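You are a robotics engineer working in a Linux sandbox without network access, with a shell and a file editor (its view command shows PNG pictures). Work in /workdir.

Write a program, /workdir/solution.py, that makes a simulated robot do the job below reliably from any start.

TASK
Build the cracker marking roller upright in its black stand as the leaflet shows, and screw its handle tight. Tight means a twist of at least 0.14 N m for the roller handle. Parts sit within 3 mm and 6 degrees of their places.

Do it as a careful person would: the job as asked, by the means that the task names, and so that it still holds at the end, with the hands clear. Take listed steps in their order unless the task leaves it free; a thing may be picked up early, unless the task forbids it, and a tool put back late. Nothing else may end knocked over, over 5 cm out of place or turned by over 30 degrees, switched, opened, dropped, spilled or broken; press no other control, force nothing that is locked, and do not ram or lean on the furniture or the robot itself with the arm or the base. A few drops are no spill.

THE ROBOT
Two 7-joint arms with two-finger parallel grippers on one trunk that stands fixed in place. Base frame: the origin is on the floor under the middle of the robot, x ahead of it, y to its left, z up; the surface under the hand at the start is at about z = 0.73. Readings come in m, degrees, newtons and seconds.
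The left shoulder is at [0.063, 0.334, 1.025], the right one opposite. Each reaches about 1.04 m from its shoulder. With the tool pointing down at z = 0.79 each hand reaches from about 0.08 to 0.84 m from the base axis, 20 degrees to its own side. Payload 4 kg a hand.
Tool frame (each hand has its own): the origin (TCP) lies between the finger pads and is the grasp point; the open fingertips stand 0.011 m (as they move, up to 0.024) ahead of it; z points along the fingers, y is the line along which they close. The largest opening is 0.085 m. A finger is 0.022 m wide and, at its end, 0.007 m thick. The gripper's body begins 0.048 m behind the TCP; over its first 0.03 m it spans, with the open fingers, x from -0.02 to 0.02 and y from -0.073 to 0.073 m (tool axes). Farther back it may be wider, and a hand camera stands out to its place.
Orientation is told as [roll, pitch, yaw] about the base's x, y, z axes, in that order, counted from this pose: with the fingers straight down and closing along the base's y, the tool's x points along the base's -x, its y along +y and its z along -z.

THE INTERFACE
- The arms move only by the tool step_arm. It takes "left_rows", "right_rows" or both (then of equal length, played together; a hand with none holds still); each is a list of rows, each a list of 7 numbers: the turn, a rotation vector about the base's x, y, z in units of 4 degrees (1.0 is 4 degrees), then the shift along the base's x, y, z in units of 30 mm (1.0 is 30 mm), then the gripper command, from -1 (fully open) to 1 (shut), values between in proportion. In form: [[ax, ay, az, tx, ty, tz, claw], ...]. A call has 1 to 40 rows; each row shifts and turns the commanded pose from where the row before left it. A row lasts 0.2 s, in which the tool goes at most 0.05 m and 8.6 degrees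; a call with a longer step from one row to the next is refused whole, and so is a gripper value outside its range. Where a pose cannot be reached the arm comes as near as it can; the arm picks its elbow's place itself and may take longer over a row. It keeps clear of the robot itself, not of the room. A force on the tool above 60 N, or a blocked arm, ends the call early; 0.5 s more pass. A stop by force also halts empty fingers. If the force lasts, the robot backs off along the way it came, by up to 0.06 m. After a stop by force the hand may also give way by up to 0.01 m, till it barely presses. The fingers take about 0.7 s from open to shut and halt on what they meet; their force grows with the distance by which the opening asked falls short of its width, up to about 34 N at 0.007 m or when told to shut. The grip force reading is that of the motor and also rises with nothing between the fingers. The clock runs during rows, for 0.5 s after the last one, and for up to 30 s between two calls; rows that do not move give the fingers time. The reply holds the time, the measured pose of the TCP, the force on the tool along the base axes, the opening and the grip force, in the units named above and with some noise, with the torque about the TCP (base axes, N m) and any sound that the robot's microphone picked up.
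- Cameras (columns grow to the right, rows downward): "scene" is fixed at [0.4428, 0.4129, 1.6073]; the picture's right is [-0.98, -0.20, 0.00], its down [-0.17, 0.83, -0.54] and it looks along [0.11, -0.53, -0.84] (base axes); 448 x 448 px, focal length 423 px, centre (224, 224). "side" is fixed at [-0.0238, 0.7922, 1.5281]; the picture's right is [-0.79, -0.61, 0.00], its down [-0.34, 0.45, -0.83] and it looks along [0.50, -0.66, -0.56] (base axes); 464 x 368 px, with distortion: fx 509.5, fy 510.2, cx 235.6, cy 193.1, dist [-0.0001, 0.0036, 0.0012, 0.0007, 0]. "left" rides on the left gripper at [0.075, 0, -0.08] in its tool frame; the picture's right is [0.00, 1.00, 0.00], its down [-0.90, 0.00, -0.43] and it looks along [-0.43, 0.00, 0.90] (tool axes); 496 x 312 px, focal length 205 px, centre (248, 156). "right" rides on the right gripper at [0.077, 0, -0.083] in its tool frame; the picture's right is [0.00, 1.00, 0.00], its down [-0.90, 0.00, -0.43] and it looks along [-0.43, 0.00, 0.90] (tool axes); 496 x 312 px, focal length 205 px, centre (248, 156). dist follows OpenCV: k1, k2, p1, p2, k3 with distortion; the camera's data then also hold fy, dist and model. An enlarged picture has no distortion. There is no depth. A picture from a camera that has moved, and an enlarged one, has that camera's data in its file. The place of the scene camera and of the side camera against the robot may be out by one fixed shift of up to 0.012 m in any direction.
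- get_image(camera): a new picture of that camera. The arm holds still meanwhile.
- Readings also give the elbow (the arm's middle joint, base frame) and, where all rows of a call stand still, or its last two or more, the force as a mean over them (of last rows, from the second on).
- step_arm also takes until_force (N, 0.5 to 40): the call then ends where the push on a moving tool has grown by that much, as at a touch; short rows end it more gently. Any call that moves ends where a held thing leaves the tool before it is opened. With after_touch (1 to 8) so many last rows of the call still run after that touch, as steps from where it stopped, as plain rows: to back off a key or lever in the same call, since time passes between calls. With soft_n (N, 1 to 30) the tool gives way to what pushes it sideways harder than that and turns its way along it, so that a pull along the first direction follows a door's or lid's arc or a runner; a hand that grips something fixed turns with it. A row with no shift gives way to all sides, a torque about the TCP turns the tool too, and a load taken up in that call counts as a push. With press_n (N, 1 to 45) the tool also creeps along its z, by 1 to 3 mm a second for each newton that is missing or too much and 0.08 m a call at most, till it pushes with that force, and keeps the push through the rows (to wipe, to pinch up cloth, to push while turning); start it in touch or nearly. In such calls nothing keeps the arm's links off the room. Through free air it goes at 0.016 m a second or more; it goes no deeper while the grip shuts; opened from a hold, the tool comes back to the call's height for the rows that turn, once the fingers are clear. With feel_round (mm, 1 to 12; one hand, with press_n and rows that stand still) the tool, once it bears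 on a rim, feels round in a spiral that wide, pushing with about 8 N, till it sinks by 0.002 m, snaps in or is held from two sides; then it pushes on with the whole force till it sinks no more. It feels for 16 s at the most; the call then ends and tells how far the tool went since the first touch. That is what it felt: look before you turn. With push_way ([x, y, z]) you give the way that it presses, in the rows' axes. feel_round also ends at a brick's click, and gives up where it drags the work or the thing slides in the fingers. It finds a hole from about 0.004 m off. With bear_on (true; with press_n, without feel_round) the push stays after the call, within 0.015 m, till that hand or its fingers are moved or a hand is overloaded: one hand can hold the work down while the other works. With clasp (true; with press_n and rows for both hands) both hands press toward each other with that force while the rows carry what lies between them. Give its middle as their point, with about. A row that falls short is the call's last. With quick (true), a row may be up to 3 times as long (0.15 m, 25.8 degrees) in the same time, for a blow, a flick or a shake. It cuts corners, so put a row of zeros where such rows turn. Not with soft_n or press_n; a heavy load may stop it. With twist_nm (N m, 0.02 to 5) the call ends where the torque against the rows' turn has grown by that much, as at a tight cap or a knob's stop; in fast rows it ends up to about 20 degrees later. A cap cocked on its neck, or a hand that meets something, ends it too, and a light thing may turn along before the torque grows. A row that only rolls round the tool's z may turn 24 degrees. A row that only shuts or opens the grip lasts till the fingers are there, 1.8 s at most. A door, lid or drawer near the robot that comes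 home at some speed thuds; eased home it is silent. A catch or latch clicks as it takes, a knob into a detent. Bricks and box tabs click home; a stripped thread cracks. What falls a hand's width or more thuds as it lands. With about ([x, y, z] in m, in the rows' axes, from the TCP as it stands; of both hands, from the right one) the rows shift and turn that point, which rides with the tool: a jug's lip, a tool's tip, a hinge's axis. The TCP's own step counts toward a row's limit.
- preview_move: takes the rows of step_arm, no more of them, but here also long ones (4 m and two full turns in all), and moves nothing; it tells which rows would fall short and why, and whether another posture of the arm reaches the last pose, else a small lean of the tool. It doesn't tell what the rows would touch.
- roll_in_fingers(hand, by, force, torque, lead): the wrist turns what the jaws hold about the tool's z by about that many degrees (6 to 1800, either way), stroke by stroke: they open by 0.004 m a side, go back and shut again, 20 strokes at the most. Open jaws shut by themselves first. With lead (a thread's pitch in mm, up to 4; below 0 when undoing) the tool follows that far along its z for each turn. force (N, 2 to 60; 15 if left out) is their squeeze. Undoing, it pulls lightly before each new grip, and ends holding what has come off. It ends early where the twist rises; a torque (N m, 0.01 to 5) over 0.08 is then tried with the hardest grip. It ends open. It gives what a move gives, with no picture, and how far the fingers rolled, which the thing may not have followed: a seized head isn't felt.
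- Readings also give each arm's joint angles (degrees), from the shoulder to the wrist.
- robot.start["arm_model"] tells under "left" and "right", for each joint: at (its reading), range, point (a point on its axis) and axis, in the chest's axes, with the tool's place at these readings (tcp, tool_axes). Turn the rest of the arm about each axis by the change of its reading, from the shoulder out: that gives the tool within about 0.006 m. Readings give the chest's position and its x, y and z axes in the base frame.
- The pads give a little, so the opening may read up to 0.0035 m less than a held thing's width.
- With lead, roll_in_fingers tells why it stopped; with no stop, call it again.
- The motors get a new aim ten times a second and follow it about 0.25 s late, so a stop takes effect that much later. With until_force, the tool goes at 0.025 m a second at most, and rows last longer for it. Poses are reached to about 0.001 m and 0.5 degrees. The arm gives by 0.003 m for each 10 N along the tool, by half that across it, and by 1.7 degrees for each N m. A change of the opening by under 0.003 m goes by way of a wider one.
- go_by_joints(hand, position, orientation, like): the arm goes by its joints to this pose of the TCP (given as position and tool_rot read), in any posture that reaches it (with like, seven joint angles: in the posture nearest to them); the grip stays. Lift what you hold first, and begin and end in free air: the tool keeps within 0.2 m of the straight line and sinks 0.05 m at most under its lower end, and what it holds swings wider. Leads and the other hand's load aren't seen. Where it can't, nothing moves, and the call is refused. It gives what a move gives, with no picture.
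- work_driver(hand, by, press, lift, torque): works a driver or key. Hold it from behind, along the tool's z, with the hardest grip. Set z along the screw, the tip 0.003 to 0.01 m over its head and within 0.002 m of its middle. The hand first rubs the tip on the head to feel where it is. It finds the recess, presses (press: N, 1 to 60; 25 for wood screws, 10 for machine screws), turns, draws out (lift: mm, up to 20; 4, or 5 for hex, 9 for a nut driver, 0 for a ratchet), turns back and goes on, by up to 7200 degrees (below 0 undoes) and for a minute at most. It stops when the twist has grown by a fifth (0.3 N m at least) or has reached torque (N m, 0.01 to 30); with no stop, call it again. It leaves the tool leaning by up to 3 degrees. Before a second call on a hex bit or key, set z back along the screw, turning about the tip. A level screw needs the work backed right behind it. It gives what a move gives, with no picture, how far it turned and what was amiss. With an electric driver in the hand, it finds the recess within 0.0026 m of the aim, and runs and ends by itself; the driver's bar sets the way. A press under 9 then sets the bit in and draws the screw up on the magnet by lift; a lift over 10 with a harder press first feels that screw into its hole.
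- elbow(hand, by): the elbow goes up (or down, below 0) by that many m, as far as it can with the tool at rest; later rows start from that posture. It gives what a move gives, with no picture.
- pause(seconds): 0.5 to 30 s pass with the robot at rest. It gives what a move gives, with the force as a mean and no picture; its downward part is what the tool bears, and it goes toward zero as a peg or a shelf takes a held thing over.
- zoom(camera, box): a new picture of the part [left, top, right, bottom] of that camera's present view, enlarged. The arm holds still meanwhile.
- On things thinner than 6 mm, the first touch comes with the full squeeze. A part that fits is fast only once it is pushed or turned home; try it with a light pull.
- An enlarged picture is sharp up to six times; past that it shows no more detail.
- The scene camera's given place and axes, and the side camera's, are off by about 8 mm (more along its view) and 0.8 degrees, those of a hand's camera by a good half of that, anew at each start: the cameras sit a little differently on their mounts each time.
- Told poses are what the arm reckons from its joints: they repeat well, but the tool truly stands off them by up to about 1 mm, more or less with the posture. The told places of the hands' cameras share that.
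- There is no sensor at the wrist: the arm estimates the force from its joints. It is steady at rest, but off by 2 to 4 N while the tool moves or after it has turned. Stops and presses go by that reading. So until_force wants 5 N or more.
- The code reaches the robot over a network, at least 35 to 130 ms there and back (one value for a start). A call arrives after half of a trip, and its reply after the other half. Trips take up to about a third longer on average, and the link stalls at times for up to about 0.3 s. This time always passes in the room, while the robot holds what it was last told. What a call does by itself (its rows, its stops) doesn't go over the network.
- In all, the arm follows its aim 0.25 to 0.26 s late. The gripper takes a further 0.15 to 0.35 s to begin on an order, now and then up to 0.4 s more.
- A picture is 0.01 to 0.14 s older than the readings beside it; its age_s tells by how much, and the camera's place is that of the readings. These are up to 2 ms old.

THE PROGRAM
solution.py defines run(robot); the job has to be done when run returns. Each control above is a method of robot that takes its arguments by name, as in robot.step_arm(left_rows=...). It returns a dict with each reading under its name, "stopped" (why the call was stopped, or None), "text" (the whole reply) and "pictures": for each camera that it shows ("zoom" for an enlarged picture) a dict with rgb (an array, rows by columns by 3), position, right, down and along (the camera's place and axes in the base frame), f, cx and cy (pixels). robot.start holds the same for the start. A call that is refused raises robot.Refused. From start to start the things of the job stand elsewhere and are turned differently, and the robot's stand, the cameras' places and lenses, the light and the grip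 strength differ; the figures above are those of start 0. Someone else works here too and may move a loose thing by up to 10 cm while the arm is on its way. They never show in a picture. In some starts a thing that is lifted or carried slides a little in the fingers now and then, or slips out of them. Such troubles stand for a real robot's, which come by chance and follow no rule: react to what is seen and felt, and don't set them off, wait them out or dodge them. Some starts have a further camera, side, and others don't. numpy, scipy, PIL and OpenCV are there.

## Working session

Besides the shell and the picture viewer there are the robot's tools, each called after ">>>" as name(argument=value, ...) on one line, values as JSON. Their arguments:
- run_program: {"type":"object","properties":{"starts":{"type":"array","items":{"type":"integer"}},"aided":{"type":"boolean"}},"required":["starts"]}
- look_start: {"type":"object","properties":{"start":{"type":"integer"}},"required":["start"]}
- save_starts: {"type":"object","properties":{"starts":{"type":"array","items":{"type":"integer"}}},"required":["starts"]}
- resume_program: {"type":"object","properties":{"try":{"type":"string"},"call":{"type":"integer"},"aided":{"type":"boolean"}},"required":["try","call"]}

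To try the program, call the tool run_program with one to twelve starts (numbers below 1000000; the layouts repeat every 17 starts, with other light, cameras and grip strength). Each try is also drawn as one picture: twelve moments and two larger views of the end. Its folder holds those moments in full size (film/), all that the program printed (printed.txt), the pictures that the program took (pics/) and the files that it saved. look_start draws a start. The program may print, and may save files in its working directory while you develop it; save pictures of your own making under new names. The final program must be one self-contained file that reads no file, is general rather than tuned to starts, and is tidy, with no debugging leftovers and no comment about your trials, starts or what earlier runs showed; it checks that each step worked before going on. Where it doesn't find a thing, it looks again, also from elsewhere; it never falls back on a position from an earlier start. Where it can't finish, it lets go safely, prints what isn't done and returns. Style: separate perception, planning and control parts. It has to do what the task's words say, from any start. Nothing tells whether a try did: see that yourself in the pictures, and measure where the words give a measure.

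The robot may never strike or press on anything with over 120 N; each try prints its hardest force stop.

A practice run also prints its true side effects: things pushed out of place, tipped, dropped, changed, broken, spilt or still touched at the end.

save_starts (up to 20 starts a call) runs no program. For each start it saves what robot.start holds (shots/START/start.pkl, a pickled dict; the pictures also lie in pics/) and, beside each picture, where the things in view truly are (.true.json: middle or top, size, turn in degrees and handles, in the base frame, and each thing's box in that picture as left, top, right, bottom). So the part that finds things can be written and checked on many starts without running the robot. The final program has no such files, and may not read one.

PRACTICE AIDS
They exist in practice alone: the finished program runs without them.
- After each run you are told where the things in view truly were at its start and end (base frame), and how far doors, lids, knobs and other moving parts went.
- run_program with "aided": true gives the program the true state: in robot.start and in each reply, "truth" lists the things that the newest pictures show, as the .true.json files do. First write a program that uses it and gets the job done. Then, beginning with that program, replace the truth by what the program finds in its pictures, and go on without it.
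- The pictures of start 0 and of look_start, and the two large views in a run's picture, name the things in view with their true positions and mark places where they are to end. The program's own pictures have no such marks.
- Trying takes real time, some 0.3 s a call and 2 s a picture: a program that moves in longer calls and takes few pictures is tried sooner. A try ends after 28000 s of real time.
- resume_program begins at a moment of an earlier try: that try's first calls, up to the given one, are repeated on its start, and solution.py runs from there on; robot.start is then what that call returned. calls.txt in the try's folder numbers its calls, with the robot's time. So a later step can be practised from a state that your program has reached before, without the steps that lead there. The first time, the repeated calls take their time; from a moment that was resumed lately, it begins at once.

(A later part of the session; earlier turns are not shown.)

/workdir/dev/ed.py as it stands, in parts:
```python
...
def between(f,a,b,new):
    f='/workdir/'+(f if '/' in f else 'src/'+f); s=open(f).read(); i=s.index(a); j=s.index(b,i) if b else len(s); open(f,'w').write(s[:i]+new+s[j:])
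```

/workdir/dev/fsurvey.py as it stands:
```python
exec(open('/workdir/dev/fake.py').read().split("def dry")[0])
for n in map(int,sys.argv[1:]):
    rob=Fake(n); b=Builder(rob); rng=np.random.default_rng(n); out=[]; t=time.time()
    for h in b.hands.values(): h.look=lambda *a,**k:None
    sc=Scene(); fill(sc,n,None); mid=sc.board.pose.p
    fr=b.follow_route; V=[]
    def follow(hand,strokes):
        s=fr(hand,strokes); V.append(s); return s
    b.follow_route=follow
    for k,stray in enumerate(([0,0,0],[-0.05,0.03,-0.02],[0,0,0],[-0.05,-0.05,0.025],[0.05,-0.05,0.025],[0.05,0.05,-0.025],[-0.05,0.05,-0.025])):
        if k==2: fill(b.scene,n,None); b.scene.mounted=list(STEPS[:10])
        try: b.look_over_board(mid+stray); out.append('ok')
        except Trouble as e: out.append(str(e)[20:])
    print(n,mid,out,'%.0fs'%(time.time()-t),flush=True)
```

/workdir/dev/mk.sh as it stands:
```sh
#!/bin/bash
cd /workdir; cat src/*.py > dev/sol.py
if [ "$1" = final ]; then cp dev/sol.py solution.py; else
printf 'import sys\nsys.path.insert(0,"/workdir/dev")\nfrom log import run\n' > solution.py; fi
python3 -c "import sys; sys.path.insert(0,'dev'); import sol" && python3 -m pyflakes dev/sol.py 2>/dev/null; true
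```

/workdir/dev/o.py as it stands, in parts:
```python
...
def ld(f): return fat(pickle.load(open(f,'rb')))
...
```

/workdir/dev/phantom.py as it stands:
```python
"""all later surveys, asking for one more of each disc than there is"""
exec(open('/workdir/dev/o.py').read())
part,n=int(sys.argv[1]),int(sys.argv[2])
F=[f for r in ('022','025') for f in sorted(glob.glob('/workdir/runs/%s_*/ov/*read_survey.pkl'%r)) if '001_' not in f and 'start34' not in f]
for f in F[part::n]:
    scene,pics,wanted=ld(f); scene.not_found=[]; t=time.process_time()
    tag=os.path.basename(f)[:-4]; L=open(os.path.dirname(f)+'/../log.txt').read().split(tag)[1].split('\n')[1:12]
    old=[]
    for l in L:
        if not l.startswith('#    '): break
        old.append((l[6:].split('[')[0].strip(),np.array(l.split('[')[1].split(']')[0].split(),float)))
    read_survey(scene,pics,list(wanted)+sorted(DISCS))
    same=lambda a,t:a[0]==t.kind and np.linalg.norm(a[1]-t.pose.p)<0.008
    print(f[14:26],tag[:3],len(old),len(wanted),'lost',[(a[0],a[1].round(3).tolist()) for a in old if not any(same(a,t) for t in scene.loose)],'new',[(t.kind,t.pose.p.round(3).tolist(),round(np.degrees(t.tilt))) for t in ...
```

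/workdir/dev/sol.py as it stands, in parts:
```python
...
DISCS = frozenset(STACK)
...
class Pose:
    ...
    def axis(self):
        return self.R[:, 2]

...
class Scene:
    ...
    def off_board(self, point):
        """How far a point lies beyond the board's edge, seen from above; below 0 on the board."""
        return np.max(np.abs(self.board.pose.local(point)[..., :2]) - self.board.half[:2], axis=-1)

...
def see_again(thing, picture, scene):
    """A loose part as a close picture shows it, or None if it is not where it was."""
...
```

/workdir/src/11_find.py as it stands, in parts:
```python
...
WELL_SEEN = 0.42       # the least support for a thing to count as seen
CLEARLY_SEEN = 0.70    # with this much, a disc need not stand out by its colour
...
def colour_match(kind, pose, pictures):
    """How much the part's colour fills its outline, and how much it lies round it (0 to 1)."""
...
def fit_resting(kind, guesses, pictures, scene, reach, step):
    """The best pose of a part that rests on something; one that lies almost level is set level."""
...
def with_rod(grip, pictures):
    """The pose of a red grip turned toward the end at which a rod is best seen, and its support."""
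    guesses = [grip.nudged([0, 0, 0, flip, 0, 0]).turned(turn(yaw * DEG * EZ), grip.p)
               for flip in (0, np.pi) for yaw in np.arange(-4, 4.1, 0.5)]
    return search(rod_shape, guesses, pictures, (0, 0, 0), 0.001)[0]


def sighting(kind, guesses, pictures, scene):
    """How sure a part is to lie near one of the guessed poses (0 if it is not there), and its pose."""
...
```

```bash
cd /workdir; cat > /tmp/e.py <<'E'
exec(open('dev/ed.py').read())
F='src/11_find.py'
between(F,'def sighting(','def all_sightings','''def sighting(kind, guesses, pictures, scene):
    """How sure a part is to lie near one of the guessed poses (0 if it is not there), and its pose.

    A disc on its rim shows little but straight lines, as many other things do, and counts for less.
    """
    score, pose = fit_resting(kind, guesses, pictures, scene, 0.015, 0.003)
    inside, around = colour_match(kind, pose, pictures)
    is_on_rim = kind in DISCS and abs(pose.axis[2]) < 0.65
    is_clear = kind in DISCS and not is_on_rim and score + 0.3 * inside > CLEARLY_SEEN
    if score < WELL_SEEN or inside < 0.15 or (inside < 1.6 * around and not is_clear):
        return 0, pose
    if kind == "axle":
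        rod_score, pose = with_rod(pose, pictures)
        if rod_score < 0.2:
            return 0, pose
        score += rod_score
    return score + 0.4 * (inside - around) - 0.2 * is_on_rim - max(0, scene.off_board(pose.p) - 0.04), pose


''')
E
python3 /tmp/e.py; cat src/*.py > dev/sol.py; awk 'length>110{print FILENAME":"FNR": "length}' src/*.py
export OMP_NUM_THREADS=1 OPENBLAS_NUM_THREADS=1; (nohup sh -c "python3 dev/phantom.py 0 2; python3 dev/stress.py 0 1 0" > /tmp/a0 2>&1 &); (nohup sh -c "python3 dev/phantom.py 1 2; python3 dev/stress.py 0 1 185 0.04" > /tmp/a1 2>&1 &); sleep 570; cat /tmp/a0 /tmp/a1 | grep -v "lost \[\] new \[\]"; wc -l /tmp/a0 /tmp/a1
```

```text
  19 /tmp/a0
  19 /tmp/a1
  38 total
```

```bash
cd /workdir; sleep 360; cat /tmp/a0 /tmp/a1 | grep -v "lost \[\] new \[\]"; wc -l /tmp/a0 /tmp/a1; pgrep -f stress.py | wc -l
cat > /tmp/ag.py <<'E'
exec(open('/workdir/dev/o.py').read())
n=bad=0
for f in sorted(glob.glob('/workdir/runs/025_*/ov/*see_again.pkl'))[int(sys.argv[1])::2]:
    thing,pic,scene=ld(f); tag=os.path.basename(f)[:-4]
    was='None' not in open(os.path.dirname(f)+'/../log.txt').read().split('# '+tag)[1].split('\n')[0]
    now=see_again(thing,pic,scene) is not None; n+=1
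    if was!=now: print(f[14:],thing.kind,was,now)
print(n,'close looks')
E
export OMP_NUM_THREADS=1 OPENBLAS_NUM_THREADS=1; (timeout 200 python3 /tmp/ag.py 0 & timeout 200 python3 /tmp/ag.py 1; wait)
```

```text
025_start34 11 lost [('long spacer', [0.411, -0.122, 0.745])] new [('long spacer', [0.713, 0.137, 0.751], 0)] 25s
025_start13 10 lost [('long spacer', [0.361, -0.096, 0.75])] new [] 36s
025_start34 11 lost [('long spacer', [0.411, -0.122, 0.745])] new [('long spacer', [0.713, 0.137, 0.751], 0)] 26s
  32 /tmp/a0
  32 /tmp/a1
  64 total
0
67 close looks
67 close looks
```

```bash
cd /workdir; sed -i 's/(\[0,0,0\],\[-0.05,0.03,-0.02\],.*\[-0.05,0.05,-0.025\])/([0,0,0],[-0.03,0.04,-0.01],[-0.084,-0.12,0.036],[-0.084,0.12,-0.036],[0.084,-0.12,0.036],[0.084,0.12,-0.036],[0.05,-0.08,-0.02])/' dev/fsurvey.py; dev/mk.sh final; export OMP_NUM_THREADS=1 OPENBLAS_NUM_THREADS=1; (timeout 300 python3 dev/fsurvey.py 48 6 9 13 & timeout 300 python3 dev/fsurvey.py 0 5 8 10; wait); python3 dev/fake.py 0 7 | cut -c1-200; rm -rf /tmp/src_028; cp -r src /tmp/src_028; cmp solution.py dev/sol.py; grep -nE "open\(|import |start [0-9]|TODO|debug|run [0-9]" solution.py
```

```text
48 [ 0.383 -0.115  0.735] ['ok', 'ok', 'ok', 'ok', 'ok', 'ok', 'ok'] 21s
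0 [ 0.58  -0.06   0.735] ['ok', 'ok', 'ok', 'ok', 'ok', 'ok', 'ok'] 23s
6 [ 0.43  -0.16   0.735] ['ok', 'ok', 'ok', 'ok', 'ok', 'ok', 'ok'] 22s
5 [ 0.582 -0.048  0.735] ['ok', 'ok', 'ok', 'ok', 'ok', 'ok', 'ok'] 25s
9 [ 0.478 -0.175  0.735] ['ok', 'ok', 'ok', 'ok', 'ok', 'ok', 'ok'] 24s
8 [ 0.575 -0.105  0.735] ['ok', 'ok', 'ok', 'ok', 'ok', 'ok', 'ok'] 25s
13 [ 0.53  -0.16   0.735] ['ok', 'ok', 'ok', 'ok', 'ok', 'ok', 'ok'] 25s
10 [ 0.48  -0.06   0.735] ['ok', 'ok', 'ok', 'ok', 'ok', 'ok', 'ok'] 25s
7 0 11 OK l70:4 r56:1 r30:1 r30:1 r30:1 r30:1 r30:1 r10:1 r30:1 r10:1 l105:1(SET handle) l45:1(SET handle) r15:2 72s
7:from copy import copy
8:from dataclasses import dataclass, field, replace
9:from itertools import product
10:from typing import NamedTuple
12:import cv2
13:import numpy as np
14:from scipy.spatial.transform import Rotation
```

>>> run_program(starts=[1007,2012,3001,4007,5011,6001,7018,8010,9017,10006,11000,12010])

```text
start 1007: the program ran to its end; ended at 902 s after 417 calls; force stops 0; side effects: none; picture: runs/029_start1007/film.png
truly, at the start (base frame, m): roller stand middle [0.548, -0.087, 0.76], turned 71.0 degrees; roller axle middle [0.43, -0.12, 0.752], turned 92.0 degrees; guide ring middle [0.43, -0.465, 0.745], turned 93.0 degrees; short spacer middle [0.663, -0.062, 0.746], turned -179.0 degrees; marking wheel middle [0.506, 0.185, 0.746], turned 103.0 degrees; long spacer middle [0.7, -0.168, 0.747], turned 76.0 degrees; marking wheel middle [0.621, -0.459, 0.746], turned -114.0 degrees; long spacer middle [0.361, 0.133, 0.748], turned -18.0 degrees; marking wheel middle [0.409, 0.221, 0.746], turned -169.0 degrees; short spacer middle [0.528, -0.485, 0.741], turned -149.0 degrees; guide ring middle [0.487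, 0.075, 0.745], turned 114.0 degrees; roller handle middle [0.354, -0.188, 0.76], turned -71.0 degrees; spice jar middle [0.42, -0.573, 1.34], turned 168.0 degrees; spice jar middle [0.326, -0.569, 1.34], turned -167.0 degrees; grey prep board middle [0.53, -0.11, 0.735], turned -90.0 degrees; spice jar middle [0.223, -0.572, 1.34], turned -177.0 degrees
truly, at the end (base frame, m): roller stand middle [0.548, -0.087, 0.76], turned 71.0 degrees; roller axle middle [0.548, -0.087, 0.846], turned -112.0 degrees; guide ring middle [0.548, -0.087, 0.924], turned -155.0 degrees; short spacer middle [0.548, -0.087, 0.913], turned 158.0 degrees; marking wheel middle [0.548, -0.087, 0.868], turned 125.0 degrees; long spacer middle [0.548, -0.086, 0.851], turned 172.0 degrees; marking wheel middle [0.548, -0.087, 0.901], turned -46.0 degrees; long spacer middle [0.548, -0.087, 0.884], turned -125.0 degrees; marking wheel middle [0.548, -0.086, 0.834], turned 155.0 degrees; short spacer middle [0.548, -0.087, 0.822], turned -82.0 degrees; guide ring middle [0.548, -0.086, 0.811], turned 138.0 degrees; roller handle middle [0.548, -0.087, 0.961], turned -81.0 degrees; spice jar middle [0.42, -0.573, 1.34], turned 168.0 degrees; spice jar middle [0.326, -0.569, 1.34], turned -167.0 degrees; spice jar middle [0.223, -0.572, 1.34], turned -177.0 degrees; lid middle [0.326, -0.569, 1.384], turned -167.0 degrees
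Step 1: the axle is in place.
Step 2: the guide ring is in place.
Step 3: the short spacer is in place.
Step 4: the marking wheel is in place.
Step 5: the long spacer is in place.
Step 6: the marking wheel is in place.
With the long spacer: the long spacer is no longer where it was.
Step 7: the long spacer is in place.
Step 8: the marking wheel is in place.
Step 9: the short spacer is in place.
Step 10: the guide ring is in place.
The handle bears a twist of 0.65 N m.
Step 11: the handle is in place.
The roller is built.

start 2012: the program ran to its end; ended at 808 s after 398 calls; force stops 0; side effects: none; picture: runs/029_start2012/film.png
truly, at the start (base frame, m): roller stand middle [0.47, -0.16, 0.76], turned -90.0 degrees; roller axle middle [0.33, -0.17, 0.752], turned 94.0 degrees; guide ring middle [0.58, -0.471, 0.745], turned -16.0 degrees; short spacer middle [0.514, 0.128, 0.746], turned -109.0 degrees; marking wheel middle [0.574, -0.106, 0.746], turned -100.0 degrees; long spacer middle [0.333, -0.448, 0.751], turned 111.0 degrees; marking wheel middle [0.322, -0.344, 0.746], turned -168.0 degrees; long spacer middle [0.314, 0.018, 0.751], turned 82.0 degrees; marking wheel middle [0.421, 0.036, 0.746], turned -56.0 degrees; short spacer middle [0.417, -0.042, 0.746], turned -131.0 degrees; guide ring middle [0.298, 0.189, 0.745], turned 149.0 degrees; roller handle middle [0.498, -0.28, 0.77], turned 104.0 degrees; grey prep board middle [0.43, -0.16, 0.735], turned -90.0 degrees; leaflet middle [0.756, -0.179, 0.863], turned -89.0 degrees
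truly, at the end (base frame, m): roller stand middle [0.47, -0.16, 0.76], turned -90.0 degrees; roller axle middle [0.47, -0.16, 0.846], turned -2.0 degrees; guide ring middle [0.47, -0.16, 0.924], turned 30.0 degrees; short spacer middle [0.47, -0.16, 0.913], turned -79.0 degrees; marking wheel middle [0.47, -0.159, 0.868], turned -102.0 degrees; long spacer middle [0.47, -0.16, 0.884], turned -145.0 degrees; marking wheel middle [0.47, -0.16, 0.901], turned -154.0 degrees; long spacer middle [0.47, -0.159, 0.851], turned 125.0 degrees; marking wheel middle [0.47, -0.159, 0.834], turned -28.0 degrees; short spacer middle [0.471, -0.16, 0.822], turned -104.0 degrees; guide ring middle [0.47, -0.159, 0.811], turned -167.0 degrees; roller handle middle [0.47, -0.16, 0.961], turned 117.0 degrees; red cloth middle [0.64, -0.664, 0.735], its own corners [[0.775, -0.593, 0.731], [0.768, -0.739, 0.731], [0.517, -0.764, 0.731], [0.51, -0.628, 0.731]], 56% lying open; grey prep board middle [0.43, -0.16, 0.735], turned -90.0 degrees; cream cloth middle [0.657, 0.35, 0.739], its own corners [[0.534, 0.255, 0.731], [0.541, 0.406, 0.731], [0.779, 0.451, 0.731], [0.778, 0.29, 0.731]], 43% lying open
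Step 1: the axle is in place.
Step 2: the guide ring is in place.
Step 3: the short spacer is in place.
Step 4: the marking wheel is in place.
Step 5: the long spacer is in place.
Step 6: the marking wheel is in place.
Step 7: the long spacer is in place.
Step 8: the marking wheel is in place.
Step 9: the short spacer is in place.
Step 10: the guide ring is in place.
The handle bears a twist of 0.38 N m.
Step 11: the handle is in place.
The roller is built.

start 3001: the program ran to its end; ended at 817 s after 384 calls; force stops 0; side effects: none; picture: runs/029_start3001/film.png
truly, at the start (base frame, m): roller stand middle [0.508, -0.208, 0.76], turned -42.0 degrees; roller axle middle [0.378, -0.184, 0.752], turned 93.0 degrees; guide ring middle [0.504, -0.499, 0.745], turned 88.0 degrees; short spacer middle [0.306, 0.069, 0.741], turned 25.0 degrees; marking wheel middle [0.489, 0.018, 0.746], turned -167.0 degrees; long spacer middle [0.627, -0.116, 0.751], turned -114.0 degrees; marking wheel middle [0.506, -0.35, 0.746], turned -162.0 degrees; long spacer middle [0.307, -0.034, 0.747], turned 177.0 degrees; marking wheel middle [0.559, 0.169, 0.746], turned -32.0 degrees; short spacer middle [0.327, -0.387, 0.746], turned 125.0 degrees; guide ring middle [0.582, -0.012, 0.745], turned 176.0 degrees; roller handle middle [0.598, -0.503, 0.77], turned 166.0 degrees; spice jar middle [0.369, -0.623, 1.34], turned 168.0 degrees; spice jar middle [0.276, -0.619, 1.34], turned -167.0 degrees; spice jar middle [0.173, -0.623, 1.34], turned -177.0 degrees; grey prep board middle [0.478, -0.175, 0.735], turned -91.0 degrees
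truly, at the end (base frame, m): roller stand middle [0.508, -0.208, 0.76], turned -42.0 degrees; roller axle middle [0.508, -0.208, 0.846], turned -44.0 degrees; guide ring middle [0.509, -0.208, 0.924], turned 135.0 degrees; short spacer middle [0.509, -0.208, 0.822], turned 130.0 degrees; marking wheel middle [0.509, -0.208, 0.834], turned -135.0 degrees; long spacer middle [0.508, -0.209, 0.851], turned -131.0 degrees; marking wheel middle [0.508, -0.208, 0.901], turned -162.0 degrees; long spacer middle [0.509, -0.209, 0.884], turned -78.0 degrees; marking wheel middle [0.508, -0.208, 0.868], turned -16.0 degrees; short spacer middle [0.509, -0.209, 0.913], turned -149.0 degrees; guide ring middle [0.508, -0.208, 0.811], turned 176.0 degrees; roller handle middle [0.508, -0.208, 0.961], turned -165.0 degrees; spice jar middle [0.369, -0.623, 1.34], turned 168.0 degrees; spice jar middle [0.276, -0.619, 1.34], turned -167.0 degrees; red cloth middle [0.689, -0.664, 0.735], its own corners [[0.824, -0.594, 0.731], [0.817, -0.739, 0.731], [0.567, -0.765, 0.731], [0.559, -0.628, 0.731]], 56% lying open; grey prep board middle [0.478, -0.175, 0.735], turned -91.0 degrees
Step 1: the axle is in place.
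Step 2: the guide ring is in place.
Step 3: the short spacer is in place.
Step 4: the marking wheel is in place.
Step 5: the long spacer is in place.
Step 6: the marking wheel is in place.
Step 7: the long spacer is in place.
Step 8: the marking wheel is in place.
Step 9: the short spacer is in place.
Step 10: the guide ring is in place.
The handle bears a twist of 0.27 N m.
Step 11: the handle is in place.
The roller is built.

start 4007: the program ran to its end; ended at 1122 s after 386 calls; force stops 0; side effects: none; picture: runs/029_start4007/film.png
truly, at the start (base frame, m): roller stand middle [0.489, -0.095, 0.76], turned 5.0 degrees; roller axle middle [0.38, -0.07, 0.752], turned 91.0 degrees; guide ring middle [0.621, -0.166, 0.745], turned -156.0 degrees; short spacer middle [0.394, 0.289, 0.746], turned -165.0 degrees; marking wheel middle [0.517, 0.305, 0.744], turned 16.0 degrees; long spacer middle [0.345, -0.223, 0.751], turned 7.0 degrees; marking wheel middle [0.312, -0.296, 0.743], turned -27.0 degrees; long spacer middle [0.576, 0.012, 0.751], turned 98.0 degrees; marking wheel middle [0.652, 0.219, 0.741], turned 41.0 degrees; short spacer middle [0.47, -0.263, 0.746], turned 145.0 degrees; guide ring middle [0.437, 0.17, 0.745], turned -64.0 degrees; roller handle middle [0.619, -0.047, 0.77], turned -128.0 degrees; grey prep board middle [0.48, -0.06, 0.735], turned -90.0 degrees; leaflet middle [0.823, -0.031, 0.863], turned -92.0 degrees; red cloth middle [0.689, -0.564, 0.735], its own corners [[0.824, -0.494, 0.731], [0.817, -0.639, 0.731], [0.567, -0.665, 0.731], [0.559, -0.528, 0.731]], 56% lying open
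truly, at the end (base frame, m): roller stand middle [0.489, -0.095, 0.76], turned 5.0 degrees; roller axle middle [0.489, -0.095, 0.846], turned 5.0 degrees; guide ring middle [0.621, -0.166, 0.745], turned -156.0 degrees; short spacer middle [0.394, 0.289, 0.746], turned -165.0 degrees; marking wheel middle [0.488, -0.095, 0.868], turned -98.0 degrees; long spacer middle [0.345, -0.223, 0.751], turned 7.0 degrees; marking wheel middle [0.311, -0.296, 0.743], turned -27.0 degrees; long spacer middle [0.489, -0.095, 0.851], turned 90.0 degrees; marking wheel middle [0.488, -0.096, 0.834], turned -45.0 degrees; short spacer middle [0.489, -0.095, 0.822], turned 152.0 degrees; guide ring middle [0.489, -0.096, 0.811], turned -44.0 degrees; roller handle middle [0.619, -0.047, 0.77], turned -128.0 degrees; red cloth middle [0.689, -0.564, 0.735], its own corners [[0.824, -0.494, 0.731], [0.817, -0.639, 0.731], [0.567, -0.665, 0.731], [0.559, -0.528, 0.731]], 56% lying open
Step 1: the axle is in place.
Step 2: the guide ring is in place.
Step 3: the short spacer is in place.
Step 4: the marking wheel is in place.
Step 5: the long spacer is in place.
Step 6: the marking wheel is in place.
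With the long spacer: the long spacer is no longer where it was.
With the long spacer: the long spacer is no longer where it was.
With the long spacer: the long spacer is no longer where it was.
With the long spacer: the long spacer is no longer where it was.
With the long spacer: the long spacer is no longer where it was.
With the long spacer: no long spacer is to be seen.
With the long spacer: no long spacer is to be seen.
Not done; still to be mounted: long spacer, marking wheel, short spacer, guide ring, handle.

start 5011: the program ran to its end; ended at 829 s after 390 calls; force stops 0; side effects: none; picture: runs/029_start5011/film.png
truly, at the start (base frame, m): roller stand middle [0.546, -0.11, 0.76], turned 119.0 degrees; roller axle middle [0.43, -0.17, 0.752], turned 91.0 degrees; guide ring middle [0.391, -0.34, 0.745], turned 154.0 degrees; short spacer middle [0.651, 0.018, 0.746], turned -116.0 degrees; marking wheel middle [0.477, 0.195, 0.746], turned 130.0 degrees; long spacer middle [0.36, -0.095, 0.747], turned 179.0 degrees; marking wheel middle [0.574, -0.488, 0.746], turned -177.0 degrees; long spacer middle [0.705, -0.237, 0.746], turned 48.0 degrees; marking wheel middle [0.53, 0.067, 0.746], turned 33.0 degrees; short spacer middle [0.521, -0.405, 0.746], turned 30.0 degrees; guide ring middle [0.671, 0.143, 0.745], turned 95.0 degrees; roller handle middle [0.402, -0.015, 0.77], turned 142.0 degrees; grey prep board middle [0.53, -0.16, 0.735], turned -90.0 degrees
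truly, at the end (base frame, m): roller stand middle [0.546, -0.11, 0.76], turned 119.0 degrees; roller axle middle [0.546, -0.11, 0.846], turned 27.0 degrees; guide ring middle [0.546, -0.111, 0.924], turned 106.0 degrees; short spacer middle [0.546, -0.11, 0.822], turned -119.0 degrees; marking wheel middle [0.547, -0.11, 0.868], turned 157.0 degrees; long spacer middle [0.546, -0.11, 0.851], turned -106.0 degrees; marking wheel middle [0.546, -0.11, 0.901], turned -136.0 degrees; long spacer middle [0.547, -0.11, 0.884], turned 132.0 degrees; marking wheel middle [0.546, -0.111, 0.834], turned 59.0 degrees; short spacer middle [0.546, -0.11, 0.913], turned 41.0 degrees; guide ring middle [0.547, -0.11, 0.811], turned 75.0 degrees; roller handle middle [0.546, -0.11, 0.961], turned 117.0 degrees; grey prep board middle [0.53, -0.16, 0.735], turned -90.0 degrees; red cloth middle [0.739, -0.664, 0.735], its own corners [[0.874, -0.594, 0.731], [0.867, -0.739, 0.731], [0.617, -0.765, 0.731], [0.609, -0.628, 0.731]], 56% lying open
Step 1: the axle is in place.
Step 2: the guide ring is in place.
Step 3: the short spacer is in place.
Step 4: the marking wheel is in place.
Step 5: the long spacer is in place.
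Step 6: the marking wheel is in place.
Step 7: the long spacer is in place.
Step 8: the marking wheel is in place.
Step 9: the short spacer is in place.
Step 10: the guide ring is in place.
The handle bears a twist of 0.59 N m.
Step 11: the handle is in place.
The roller is built.

start 6001: the program ran to its end; ended at 1108 s after 492 calls; force stops 0; side effects: none; picture: runs/029_start6001/film.png
truly, at the start (base frame, m): roller stand middle [0.656, -0.075, 0.76], turned -19.0 degrees; roller axle middle [0.48, -0.07, 0.752], turned 98.0 degrees; guide ring middle [0.712, -0.344, 0.745], turned 115.0 degrees; short spacer middle [0.457, 0.109, 0.746], turned -85.0 degrees; marking wheel middle [0.573, 0.042, 0.746], turned -163.0 degrees; long spacer middle [0.44, -0.279, 0.751], turned -31.0 degrees; marking wheel middle [0.648, -0.235, 0.746], turned -126.0 degrees; long spacer middle [0.714, 0.138, 0.751], turned 122.0 degrees; marking wheel middle [0.421, 0.19, 0.746], turned 28.0 degrees; short spacer middle [0.603, -0.359, 0.746], turned 144.0 degrees; guide ring middle [0.545, 0.135, 0.745], turned 119.0 degrees; roller handle middle [0.801, -0.091, 0.742], turned 41.0 degrees; grey prep board middle [0.58, -0.06, 0.735], turned -90.0 degrees; spice jar middle [0.469, -0.523, 1.34], turned 168.0 degrees
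truly, at the end (base frame, m): roller stand middle [0.656, -0.075, 0.76], turned -19.0 degrees; roller axle middle [0.656, -0.075, 0.846], turned -111.0 degrees; guide ring middle [0.657, -0.075, 0.924], turned 150.0 degrees; short spacer middle [0.657, -0.075, 0.913], turned -142.0 degrees; marking wheel middle [0.656, -0.075, 0.834], turned -170.0 degrees; long spacer middle [0.657, -0.075, 0.884], turned 38.0 degrees; marking wheel middle [0.656, -0.075, 0.868], turned -117.0 degrees; long spacer middle [0.656, -0.075, 0.851], turned 113.0 degrees; marking wheel middle [0.657, -0.075, 0.901], turned -22.0 degrees; short spacer middle [0.656, -0.075, 0.822], turned -160.0 degrees; guide ring middle [0.656, -0.075, 0.811], turned 142.0 degrees; roller handle middle [0.656, -0.075, 0.961], turned -36.0 degrees; spice jar middle [0.469, -0.523, 1.34], turned 168.0 degrees; spice jar middle [0.273, -0.523, 1.34], turned -177.0 degrees
Step 1: the axle is in place.
Step 2: the guide ring is in place.
Step 3: the short spacer is in place.
Step 4: the marking wheel is in place.
Step 5: the long spacer is in place.
Step 6: the marking wheel is in place.
Step 7: the long spacer is in place.
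Step 8: the marking wheel is in place.
Step 9: the short spacer is in place.
Step 10: the guide ring is in place.
With the handle: the handle is no longer where it was.
With the handle: the handle has left the fingers.
The handle bears a twist of 0.74 N m.
Step 11: the handle is in place.
The roller is built.

start 7018: the program ran to its end; ended at 821 s after 398 calls; force stops 0; side effects: none; picture: runs/029_start7018/film.png
truly, at the start (base frame, m): roller stand middle [0.513, -0.012, 0.76], turned -88.0 degrees; roller axle middle [0.283, -0.123, 0.752], turned 104.0 degrees; guide ring middle [0.351, -0.484, 0.742], turned -108.0 degrees; short spacer middle [0.317, 0.03, 0.746], turned -110.0 degrees; marking wheel middle [0.497, 0.099, 0.746], turned 14.0 degrees; long spacer middle [0.209, -0.059, 0.746], turned 163.0 degrees; marking wheel middle [0.533, -0.178, 0.746], turned -166.0 degrees; long spacer middle [0.216, 0.088, 0.747], turned -123.0 degrees; marking wheel middle [0.382, -0.118, 0.746], turned 68.0 degrees; short spacer middle [0.381, -0.024, 0.746], turned -41.0 degrees; guide ring middle [0.509, 0.218, 0.745], turned 133.0 degrees; roller handle middle [0.309, -0.413, 0.77], turned -22.0 degrees; cream cloth middle [0.607, 0.4, 0.739], its own corners [[0.484, 0.305, 0.731], [0.491, 0.456, 0.731], [0.729, 0.501, 0.731], [0.728, 0.34, 0.731]], 43% lying open; leaflet middle [0.726, -0.175, 0.863], turned -77.0 degrees; grey prep board middle [0.383, -0.115, 0.735], turned -91.0 degrees
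truly, at the end (base frame, m): roller stand middle [0.513, -0.012, 0.76], turned -89.0 degrees; roller axle middle [0.513, -0.012, 0.846], turned -91.0 degrees; guide ring middle [0.513, -0.012, 0.924], turned 20.0 degrees; short spacer middle [0.512, -0.013, 0.822], turned -66.0 degrees; marking wheel middle [0.512, -0.012, 0.834], turned 28.0 degrees; long spacer middle [0.513, -0.012, 0.851], turned -92.0 degrees; marking wheel middle [0.513, -0.012, 0.901], turned -122.0 degrees; long spacer middle [0.513, -0.012, 0.884], turned 81.0 degrees; marking wheel middle [0.512, -0.012, 0.868], turned 95.0 degrees; short spacer middle [0.513, -0.012, 0.913], turned -107.0 degrees; guide ring middle [0.513, -0.012, 0.811], turned 132.0 degrees; roller handle middle [0.513, -0.012, 0.961], turned 104.0 degrees; red cloth middle [0.59, -0.614, 0.735], its own corners [[0.725, -0.543, 0.731], [0.718, -0.689, 0.731], [0.467, -0.714, 0.731], [0.46, -0.578, 0.731]], 56% lying open; cream cloth middle [0.607, 0.4, 0.739], its own corners [[0.484, 0.305, 0.731], [0.491, 0.456, 0.731], [0.729, 0.501, 0.731], [0.728, 0.34, 0.731]], 43% lying open; leaflet middle [0.726, -0.175, 0.863], turned -77.0 degrees
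Step 1: the axle is in place.
Step 2: the guide ring is in place.
Step 3: the short spacer is in place.
Step 4: the marking wheel is in place.
Step 5: the long spacer is in place.
Step 6: the marking wheel is in place.
Step 7: the long spacer is in place.
Step 8: the marking wheel is in place.
Step 9: the short spacer is in place.
Step 10: the guide ring is in place.
The handle bears a twist of 0.51 N m.
Step 11: the handle is in place.
The roller is built.

start 8010: the program ran to its end; ended at 876 s after 417 calls; force stops 0; side effects: none; picture: runs/029_start8010/film.png
truly, at the start (base frame, m): roller stand middle [0.687, -0.038, 0.76], turned -136.0 degrees; roller axle middle [0.48, -0.07, 0.752], turned 102.0 degrees; guide ring middle [0.427, -0.286, 0.745], turned 49.0 degrees; short spacer middle [0.451, 0.23, 0.746], turned -143.0 degrees; marking wheel middle [0.603, 0.183, 0.746], turned -130.0 degrees; long spacer middle [0.534, -0.286, 0.751], turned 14.0 degrees; marking wheel middle [0.469, -0.417, 0.746], turned 166.0 degrees; long spacer middle [0.522, 0.316, 0.746], turned 64.0 degrees; marking wheel middle [0.483, 0.134, 0.746], turned 131.0 degrees; short spacer middle [0.567, 0.109, 0.746], turned 145.0 degrees; guide ring middle [0.703, 0.153, 0.745], turned 125.0 degrees; roller handle middle [0.395, -0.042, 0.76], turned 175.0 degrees; grey prep board middle [0.58, -0.06, 0.735], turned -90.0 degrees
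truly, at the end (base frame, m): roller stand middle [0.687, -0.038, 0.76], turned -136.0 degrees; roller axle middle [0.687, -0.038, 0.846], turned -48.0 degrees; guide ring middle [0.687, -0.037, 0.924], turned 133.0 degrees; short spacer middle [0.687, -0.038, 0.913], turned 169.0 degrees; marking wheel middle [0.687, -0.038, 0.834], turned -104.0 degrees; long spacer middle [0.687, -0.037, 0.851], turned 54.0 degrees; marking wheel middle [0.687, -0.038, 0.901], turned -94.0 degrees; long spacer middle [0.687, -0.038, 0.884], turned -41.0 degrees; marking wheel middle [0.686, -0.038, 0.868], turned 144.0 degrees; short spacer middle [0.687, -0.038, 0.822], turned -175.0 degrees; guide ring middle [0.687, -0.038, 0.811], turned 121.0 degrees; roller handle middle [0.687, -0.038, 0.961], turned 71.0 degrees
Step 1: the axle is in place.
Step 2: the guide ring is in place.
Step 3: the short spacer is in place.
Step 4: the marking wheel is in place.
Step 5: the long spacer is in place.
With the marking wheel: the marking wheel is no longer where it was.
Step 6: the marking wheel is in place.
Step 7: the long spacer is in place.
Step 8: the marking wheel is in place.
Step 9: the short spacer is in place.
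Step 10: the guide ring is in place.
The handle bears a twist of 0.35 N m.
Step 11: the handle is in place.
The roller is built.

start 9017: the program ran to its end; ended at 1282 s after 559 calls; force stops 0; side effects: none; picture: runs/029_start9017/film.png
truly, at the start (base frame, m): roller stand middle [0.682, -0.301, 0.76], turned 3.0 degrees; roller axle middle [0.471, -0.074, 0.752], turned 101.0 degrees; guide ring middle [0.557, -0.364, 0.745], turned -20.0 degrees; short spacer middle [0.664, 0.246, 0.746], turned 59.0 degrees; marking wheel middle [0.548, 0.107, 0.746], turned -39.0 degrees; long spacer middle [0.739, -0.203, 0.748], turned 99.0 degrees; marking wheel middle [0.565, -0.236, 0.746], turned -57.0 degrees; long spacer middle [0.72, -0.086, 0.751], turned -113.0 degrees; marking wheel middle [0.406, 0.207, 0.743], turned 55.0 degrees; short spacer middle [0.426, -0.324, 0.746], turned -5.0 degrees; guide ring middle [0.42, 0.115, 0.745], turned 98.0 degrees; roller handle middle [0.764, 0.097, 0.742], turned 52.0 degrees; spice jar middle [0.47, -0.523, 1.34], turned 168.0 degrees; spice jar middle [0.376, -0.519, 1.34], turned -167.0 degrees; grey prep board middle [0.571, -0.065, 0.735], turned -91.0 degrees; spice jar middle [0.273, -0.522, 1.34], turned -177.0 degrees
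truly, at the end (base frame, m): roller stand middle [0.682, -0.301, 0.76], turned 2.0 degrees; roller axle middle [0.682, -0.301, 0.846], turned -89.0 degrees; guide ring middle [0.682, -0.301, 0.811], turned -6.0 degrees; short spacer middle [0.682, -0.302, 0.913], turned -31.0 degrees; marking wheel middle [0.682, -0.301, 0.868], turned -70.0 degrees; long spacer middle [0.682, -0.301, 0.884], turned 21.0 degrees; marking wheel middle [0.682, -0.301, 0.834], turned -42.0 degrees; long spacer middle [0.681, -0.301, 0.851], turned -138.0 degrees; marking wheel middle [0.682, -0.301, 0.901], turned -129.0 degrees; short spacer middle [0.682, -0.301, 0.822], turned 47.0 degrees; guide ring middle [0.682, -0.302, 0.924], turned 115.0 degrees; roller handle middle [0.682, -0.301, 0.961], turned 16.0 degrees; spice jar middle [0.376, -0.519, 1.34], turned -167.0 degrees; spice jar middle [0.47, -0.523, 1.34], turned 168.0 degrees; spice jar middle [0.273, -0.522, 1.34], turned -177.0 degrees; lid middle [0.376, -0.519, 1.384], turned -167.0 degrees
Step 1: the axle is in place.
Step 2: the guide ring is in place.
With the short spacer: the fingers shut to 0.000 m, which is not the short spacer.
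Step 3: the short spacer is in place.
Step 4: the marking wheel is in place.
Step 5: the long spacer is in place.
Step 6: the marking wheel is in place.
With the long spacer: the long spacer is no longer where it was.
With the long spacer: the long spacer is no longer where it was.
Step 7: the long spacer is in place.
Step 8: the marking wheel is in place.
With the short spacer: the short spacer has left the fingers.
Step 9: the short spacer is in place.
With the guide ring: the guide ring has left the fingers.
Step 10: the guide ring is in place.
The handle bears a twist of 0.38 N m.
Step 11: the handle is in place.
The roller is built.

start 10006: the program ran to its end; ended at 912 s after 435 calls; force stops 0; side effects: none; picture: runs/029_start10006/film.png
truly, at the start (base frame, m): roller stand middle [0.474, -0.049, 0.76], turned 83.0 degrees; roller axle middle [0.38, -0.07, 0.752], turned 89.0 degrees; guide ring middle [0.383, -0.394, 0.745], turned 90.0 degrees; short spacer middle [0.586, 0.285, 0.746], turned 114.0 degrees; marking wheel middle [0.342, 0.219, 0.746], turned 131.0 degrees; long spacer middle [0.5, -0.399, 0.751], turned 94.0 degrees; marking wheel middle [0.313, -0.238, 0.743], turned -73.0 degrees; long spacer middle [0.563, 0.196, 0.751], turned -17.0 degrees; marking wheel middle [0.341, 0.099, 0.746], turned 131.0 degrees; short spacer middle [0.572, -0.393, 0.746], turned -114.0 degrees; guide ring middle [0.639, -0.031, 0.745], turned 107.0 degrees; roller handle middle [0.542, 0.14, 0.77], turned 40.0 degrees; grey prep board middle [0.48, -0.06, 0.735], turned -90.0 degrees; red cloth middle [0.689, -0.564, 0.735], its own corners [[0.824, -0.494, 0.731], [0.817, -0.639, 0.731], [0.567, -0.665, 0.731], [0.559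, -0.528, 0.731]], 56% lying open
truly, at the end (base frame, m): roller stand middle [0.474, -0.049, 0.76], turned 83.0 degrees; roller axle middle [0.474, -0.049, 0.846], turned -99.0 degrees; guide ring middle [0.474, -0.049, 0.924], turned -146.0 degrees; short spacer middle [0.474, -0.049, 0.822], turned 88.0 degrees; marking wheel middle [0.474, -0.049, 0.868], turned 91.0 degrees; long spacer middle [0.475, -0.049, 0.884], turned 176.0 degrees; marking wheel middle [0.475, -0.049, 0.901], turned 41.0 degrees; long spacer middle [0.473, -0.049, 0.851], turned -26.0 degrees; marking wheel middle [0.474, -0.049, 0.834], turned 165.0 degrees; short spacer middle [0.475, -0.049, 0.913], turned -34.0 degrees; guide ring middle [0.474, -0.049, 0.811], turned 81.0 degrees; roller handle middle [0.474, -0.049, 0.961], turned 36.0 degrees; red cloth middle [0.689, -0.564, 0.735], its own corners [[0.824, -0.494, 0.731], [0.817, -0.639, 0.731], [0.567, -0.665, 0.731], [0.559, -0.528, 0.731]], 56% lying open
Step 1: the axle is in place.
Step 2: the guide ring is in place.
Step 3: the short spacer is in place.
Step 4: the marking wheel is in place.
Step 5: the long spacer is in place.
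Step 6: the marking wheel is in place.
Step 7: the long spacer is in place.
Step 8: the marking wheel is in place.
Step 9: the short spacer is in place.
Step 10: the guide ring is in place.
With the handle: the handle is no longer where it was.
The handle bears a twist of 0.48 N m.
Step 11: the handle is in place.
The roller is built.

start 11000: the program ran to its end; ended at 814 s after 396 calls; force stops 0; side effects: none; picture: runs/029_start11000/film.png
truly, at the start (base frame, m): roller stand middle [0.563, -0.112, 0.76], turned 99.0 degrees; roller axle middle [0.38, -0.12, 0.752], turned 99.0 degrees; guide ring middle [0.346, -0.386, 0.745], turned -71.0 degrees; short spacer middle [0.353, 0.027, 0.746], turned -141.0 degrees; marking wheel middle [0.431, 0.13, 0.746], turned 124.0 degrees; long spacer middle [0.525, -0.294, 0.751], turned 82.0 degrees; marking wheel middle [0.536, -0.368, 0.746], turned 142.0 degrees; long spacer middle [0.452, -0.058, 0.751], turned -114.0 degrees; marking wheel middle [0.53, 0.069, 0.746], turned 71.0 degrees; short spacer middle [0.54, -0.457, 0.746], turned -15.0 degrees; guide ring middle [0.624, 0.131, 0.745], turned -31.0 degrees; roller handle middle [0.386, -0.253, 0.77], turned -13.0 degrees; red cloth middle [0.69, -0.614, 0.735], its own corners [[0.825, -0.543, 0.731], [0.818, -0.689, 0.731], [0.567, -0.714, 0.731], [0.56, -0.578, 0.731]], 56% lying open; grey prep board middle [0.48, -0.11, 0.735], turned -90.0 degrees; leaflet middle [0.795, -0.172, 0.863], turned -79.0 degrees
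truly, at the end (base frame, m): roller stand middle [0.563, -0.112, 0.76], turned 99.0 degrees; roller axle middle [0.563, -0.112, 0.846], turned 7.0 degrees; guide ring middle [0.563, -0.111, 0.924], turned 24.0 degrees; short spacer middle [0.563, -0.112, 0.822], turned -134.0 degrees; marking wheel middle [0.563, -0.112, 0.868], turned 98.0 degrees; long spacer middle [0.563, -0.111, 0.884], turned 130.0 degrees; marking wheel middle [0.563, -0.111, 0.901], turned -135.0 degrees; long spacer middle [0.563, -0.111, 0.851], turned -111.0 degrees; marking wheel middle [0.563, -0.112, 0.834], turned 46.0 degrees; short spacer middle [0.563, -0.111, 0.913], turned 51.0 degrees; guide ring middle [0.563, -0.112, 0.811], turned -70.0 degrees; roller handle middle [0.563, -0.112, 0.961], turned 112.0 degrees; red cloth middle [0.69, -0.614, 0.735], its own corners [[0.825, -0.543, 0.731], [0.818, -0.689, 0.731], [0.567, -0.714, 0.731], [0.56, -0.578, 0.731]], 56% lying open; grey prep board middle [0.48, -0.11, 0.735], turned -90.0 degrees
Step 1: the axle is in place.
Step 2: the guide ring is in place.
Step 3: the short spacer is in place.
Step 4: the marking wheel is in place.
Step 5: the long spacer is in place.
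Step 6: the marking wheel is in place.
Step 7: the long spacer is in place.
Step 8: the marking wheel is in place.
Step 9: the short spacer is in place.
Step 10: the guide ring is in place.
The handle bears a twist of 0.36 N m.
Step 11: the handle is in place.
The roller is built.

start 12010: the program ran to its end; ended at 979 s after 457 calls; force stops 0; side effects: none; picture: runs/029_start12010/film.png
truly, at the start (base frame, m): roller stand middle [0.693, -0.039, 0.76], turned 6.0 degrees; roller axle middle [0.475, -0.111, 0.752], turned 100.0 degrees; guide ring middle [0.602, -0.45, 0.745], turned -1.0 degrees; short spacer middle [0.549, 0.248, 0.746], turned -47.0 degrees; marking wheel middle [0.556, -0.111, 0.746], turned 160.0 degrees; long spacer middle [0.537, -0.183, 0.751], turned -154.0 degrees; marking wheel middle [0.684, -0.278, 0.746], turned -31.0 degrees; long spacer middle [0.712, 0.243, 0.751], turned -178.0 degrees; marking wheel middle [0.479, 0.053, 0.746], turned 85.0 degrees; short spacer middle [0.401, -0.289, 0.743], turned -173.0 degrees; guide ring middle [0.572, 0.078, 0.745], turned 100.0 degrees; roller handle middle [0.436, -0.023, 0.77], turned -39.0 degrees; grey prep board middle [0.575, -0.105, 0.735], turned -92.0 degrees; spice jar middle [0.376, -0.569, 1.34], turned -167.0 degrees
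truly, at the end (base frame, m): roller stand middle [0.693, -0.039, 0.76], turned 6.0 degrees; roller axle middle [0.693, -0.039, 0.846], turned -85.0 degrees; guide ring middle [0.693, -0.039, 0.924], turned 86.0 degrees; short spacer middle [0.693, -0.039, 0.822], turned -86.0 degrees; marking wheel middle [0.693, -0.039, 0.868], turned -164.0 degrees; long spacer middle [0.693, -0.04, 0.884], turned -121.0 degrees; marking wheel middle [0.693, -0.039, 0.834], turned 16.0 degrees; long spacer middle [0.693, -0.04, 0.851], turned 172.0 degrees; marking wheel middle [0.693, -0.039, 0.901], turned 59.0 degrees; short spacer middle [0.693, -0.039, 0.913], turned -31.0 degrees; guide ring middle [0.693, -0.039, 0.811], turned 111.0 degrees; roller handle middle [0.693, -0.039, 0.961], turned -115.0 degrees; spice jar middle [0.376, -0.569, 1.34], turned -167.0 degrees; spice jar middle [0.273, -0.572, 1.34], turned -177.0 degrees; grey prep board middle [0.575, -0.105, 0.735], turned -92.0 degrees
Step 1: the axle is in place.
With the guide ring: the guide ring has left the fingers.
Step 2: the guide ring is in place.
With the short spacer: the short spacer has left the fingers.
Step 3: the short spacer is in place.
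Step 4: the marking wheel is in place.
Step 5: the long spacer is in place.
Step 6: the marking wheel is in place.
Step 7: the long spacer is in place.
Step 8: the marking wheel is in place.
Step 9: the short spacer is in place.
Step 10: the guide ring is in place.
The handle bears a twist of 0.39 N m.
Step 11: the handle is in place.
The roller is built.
```

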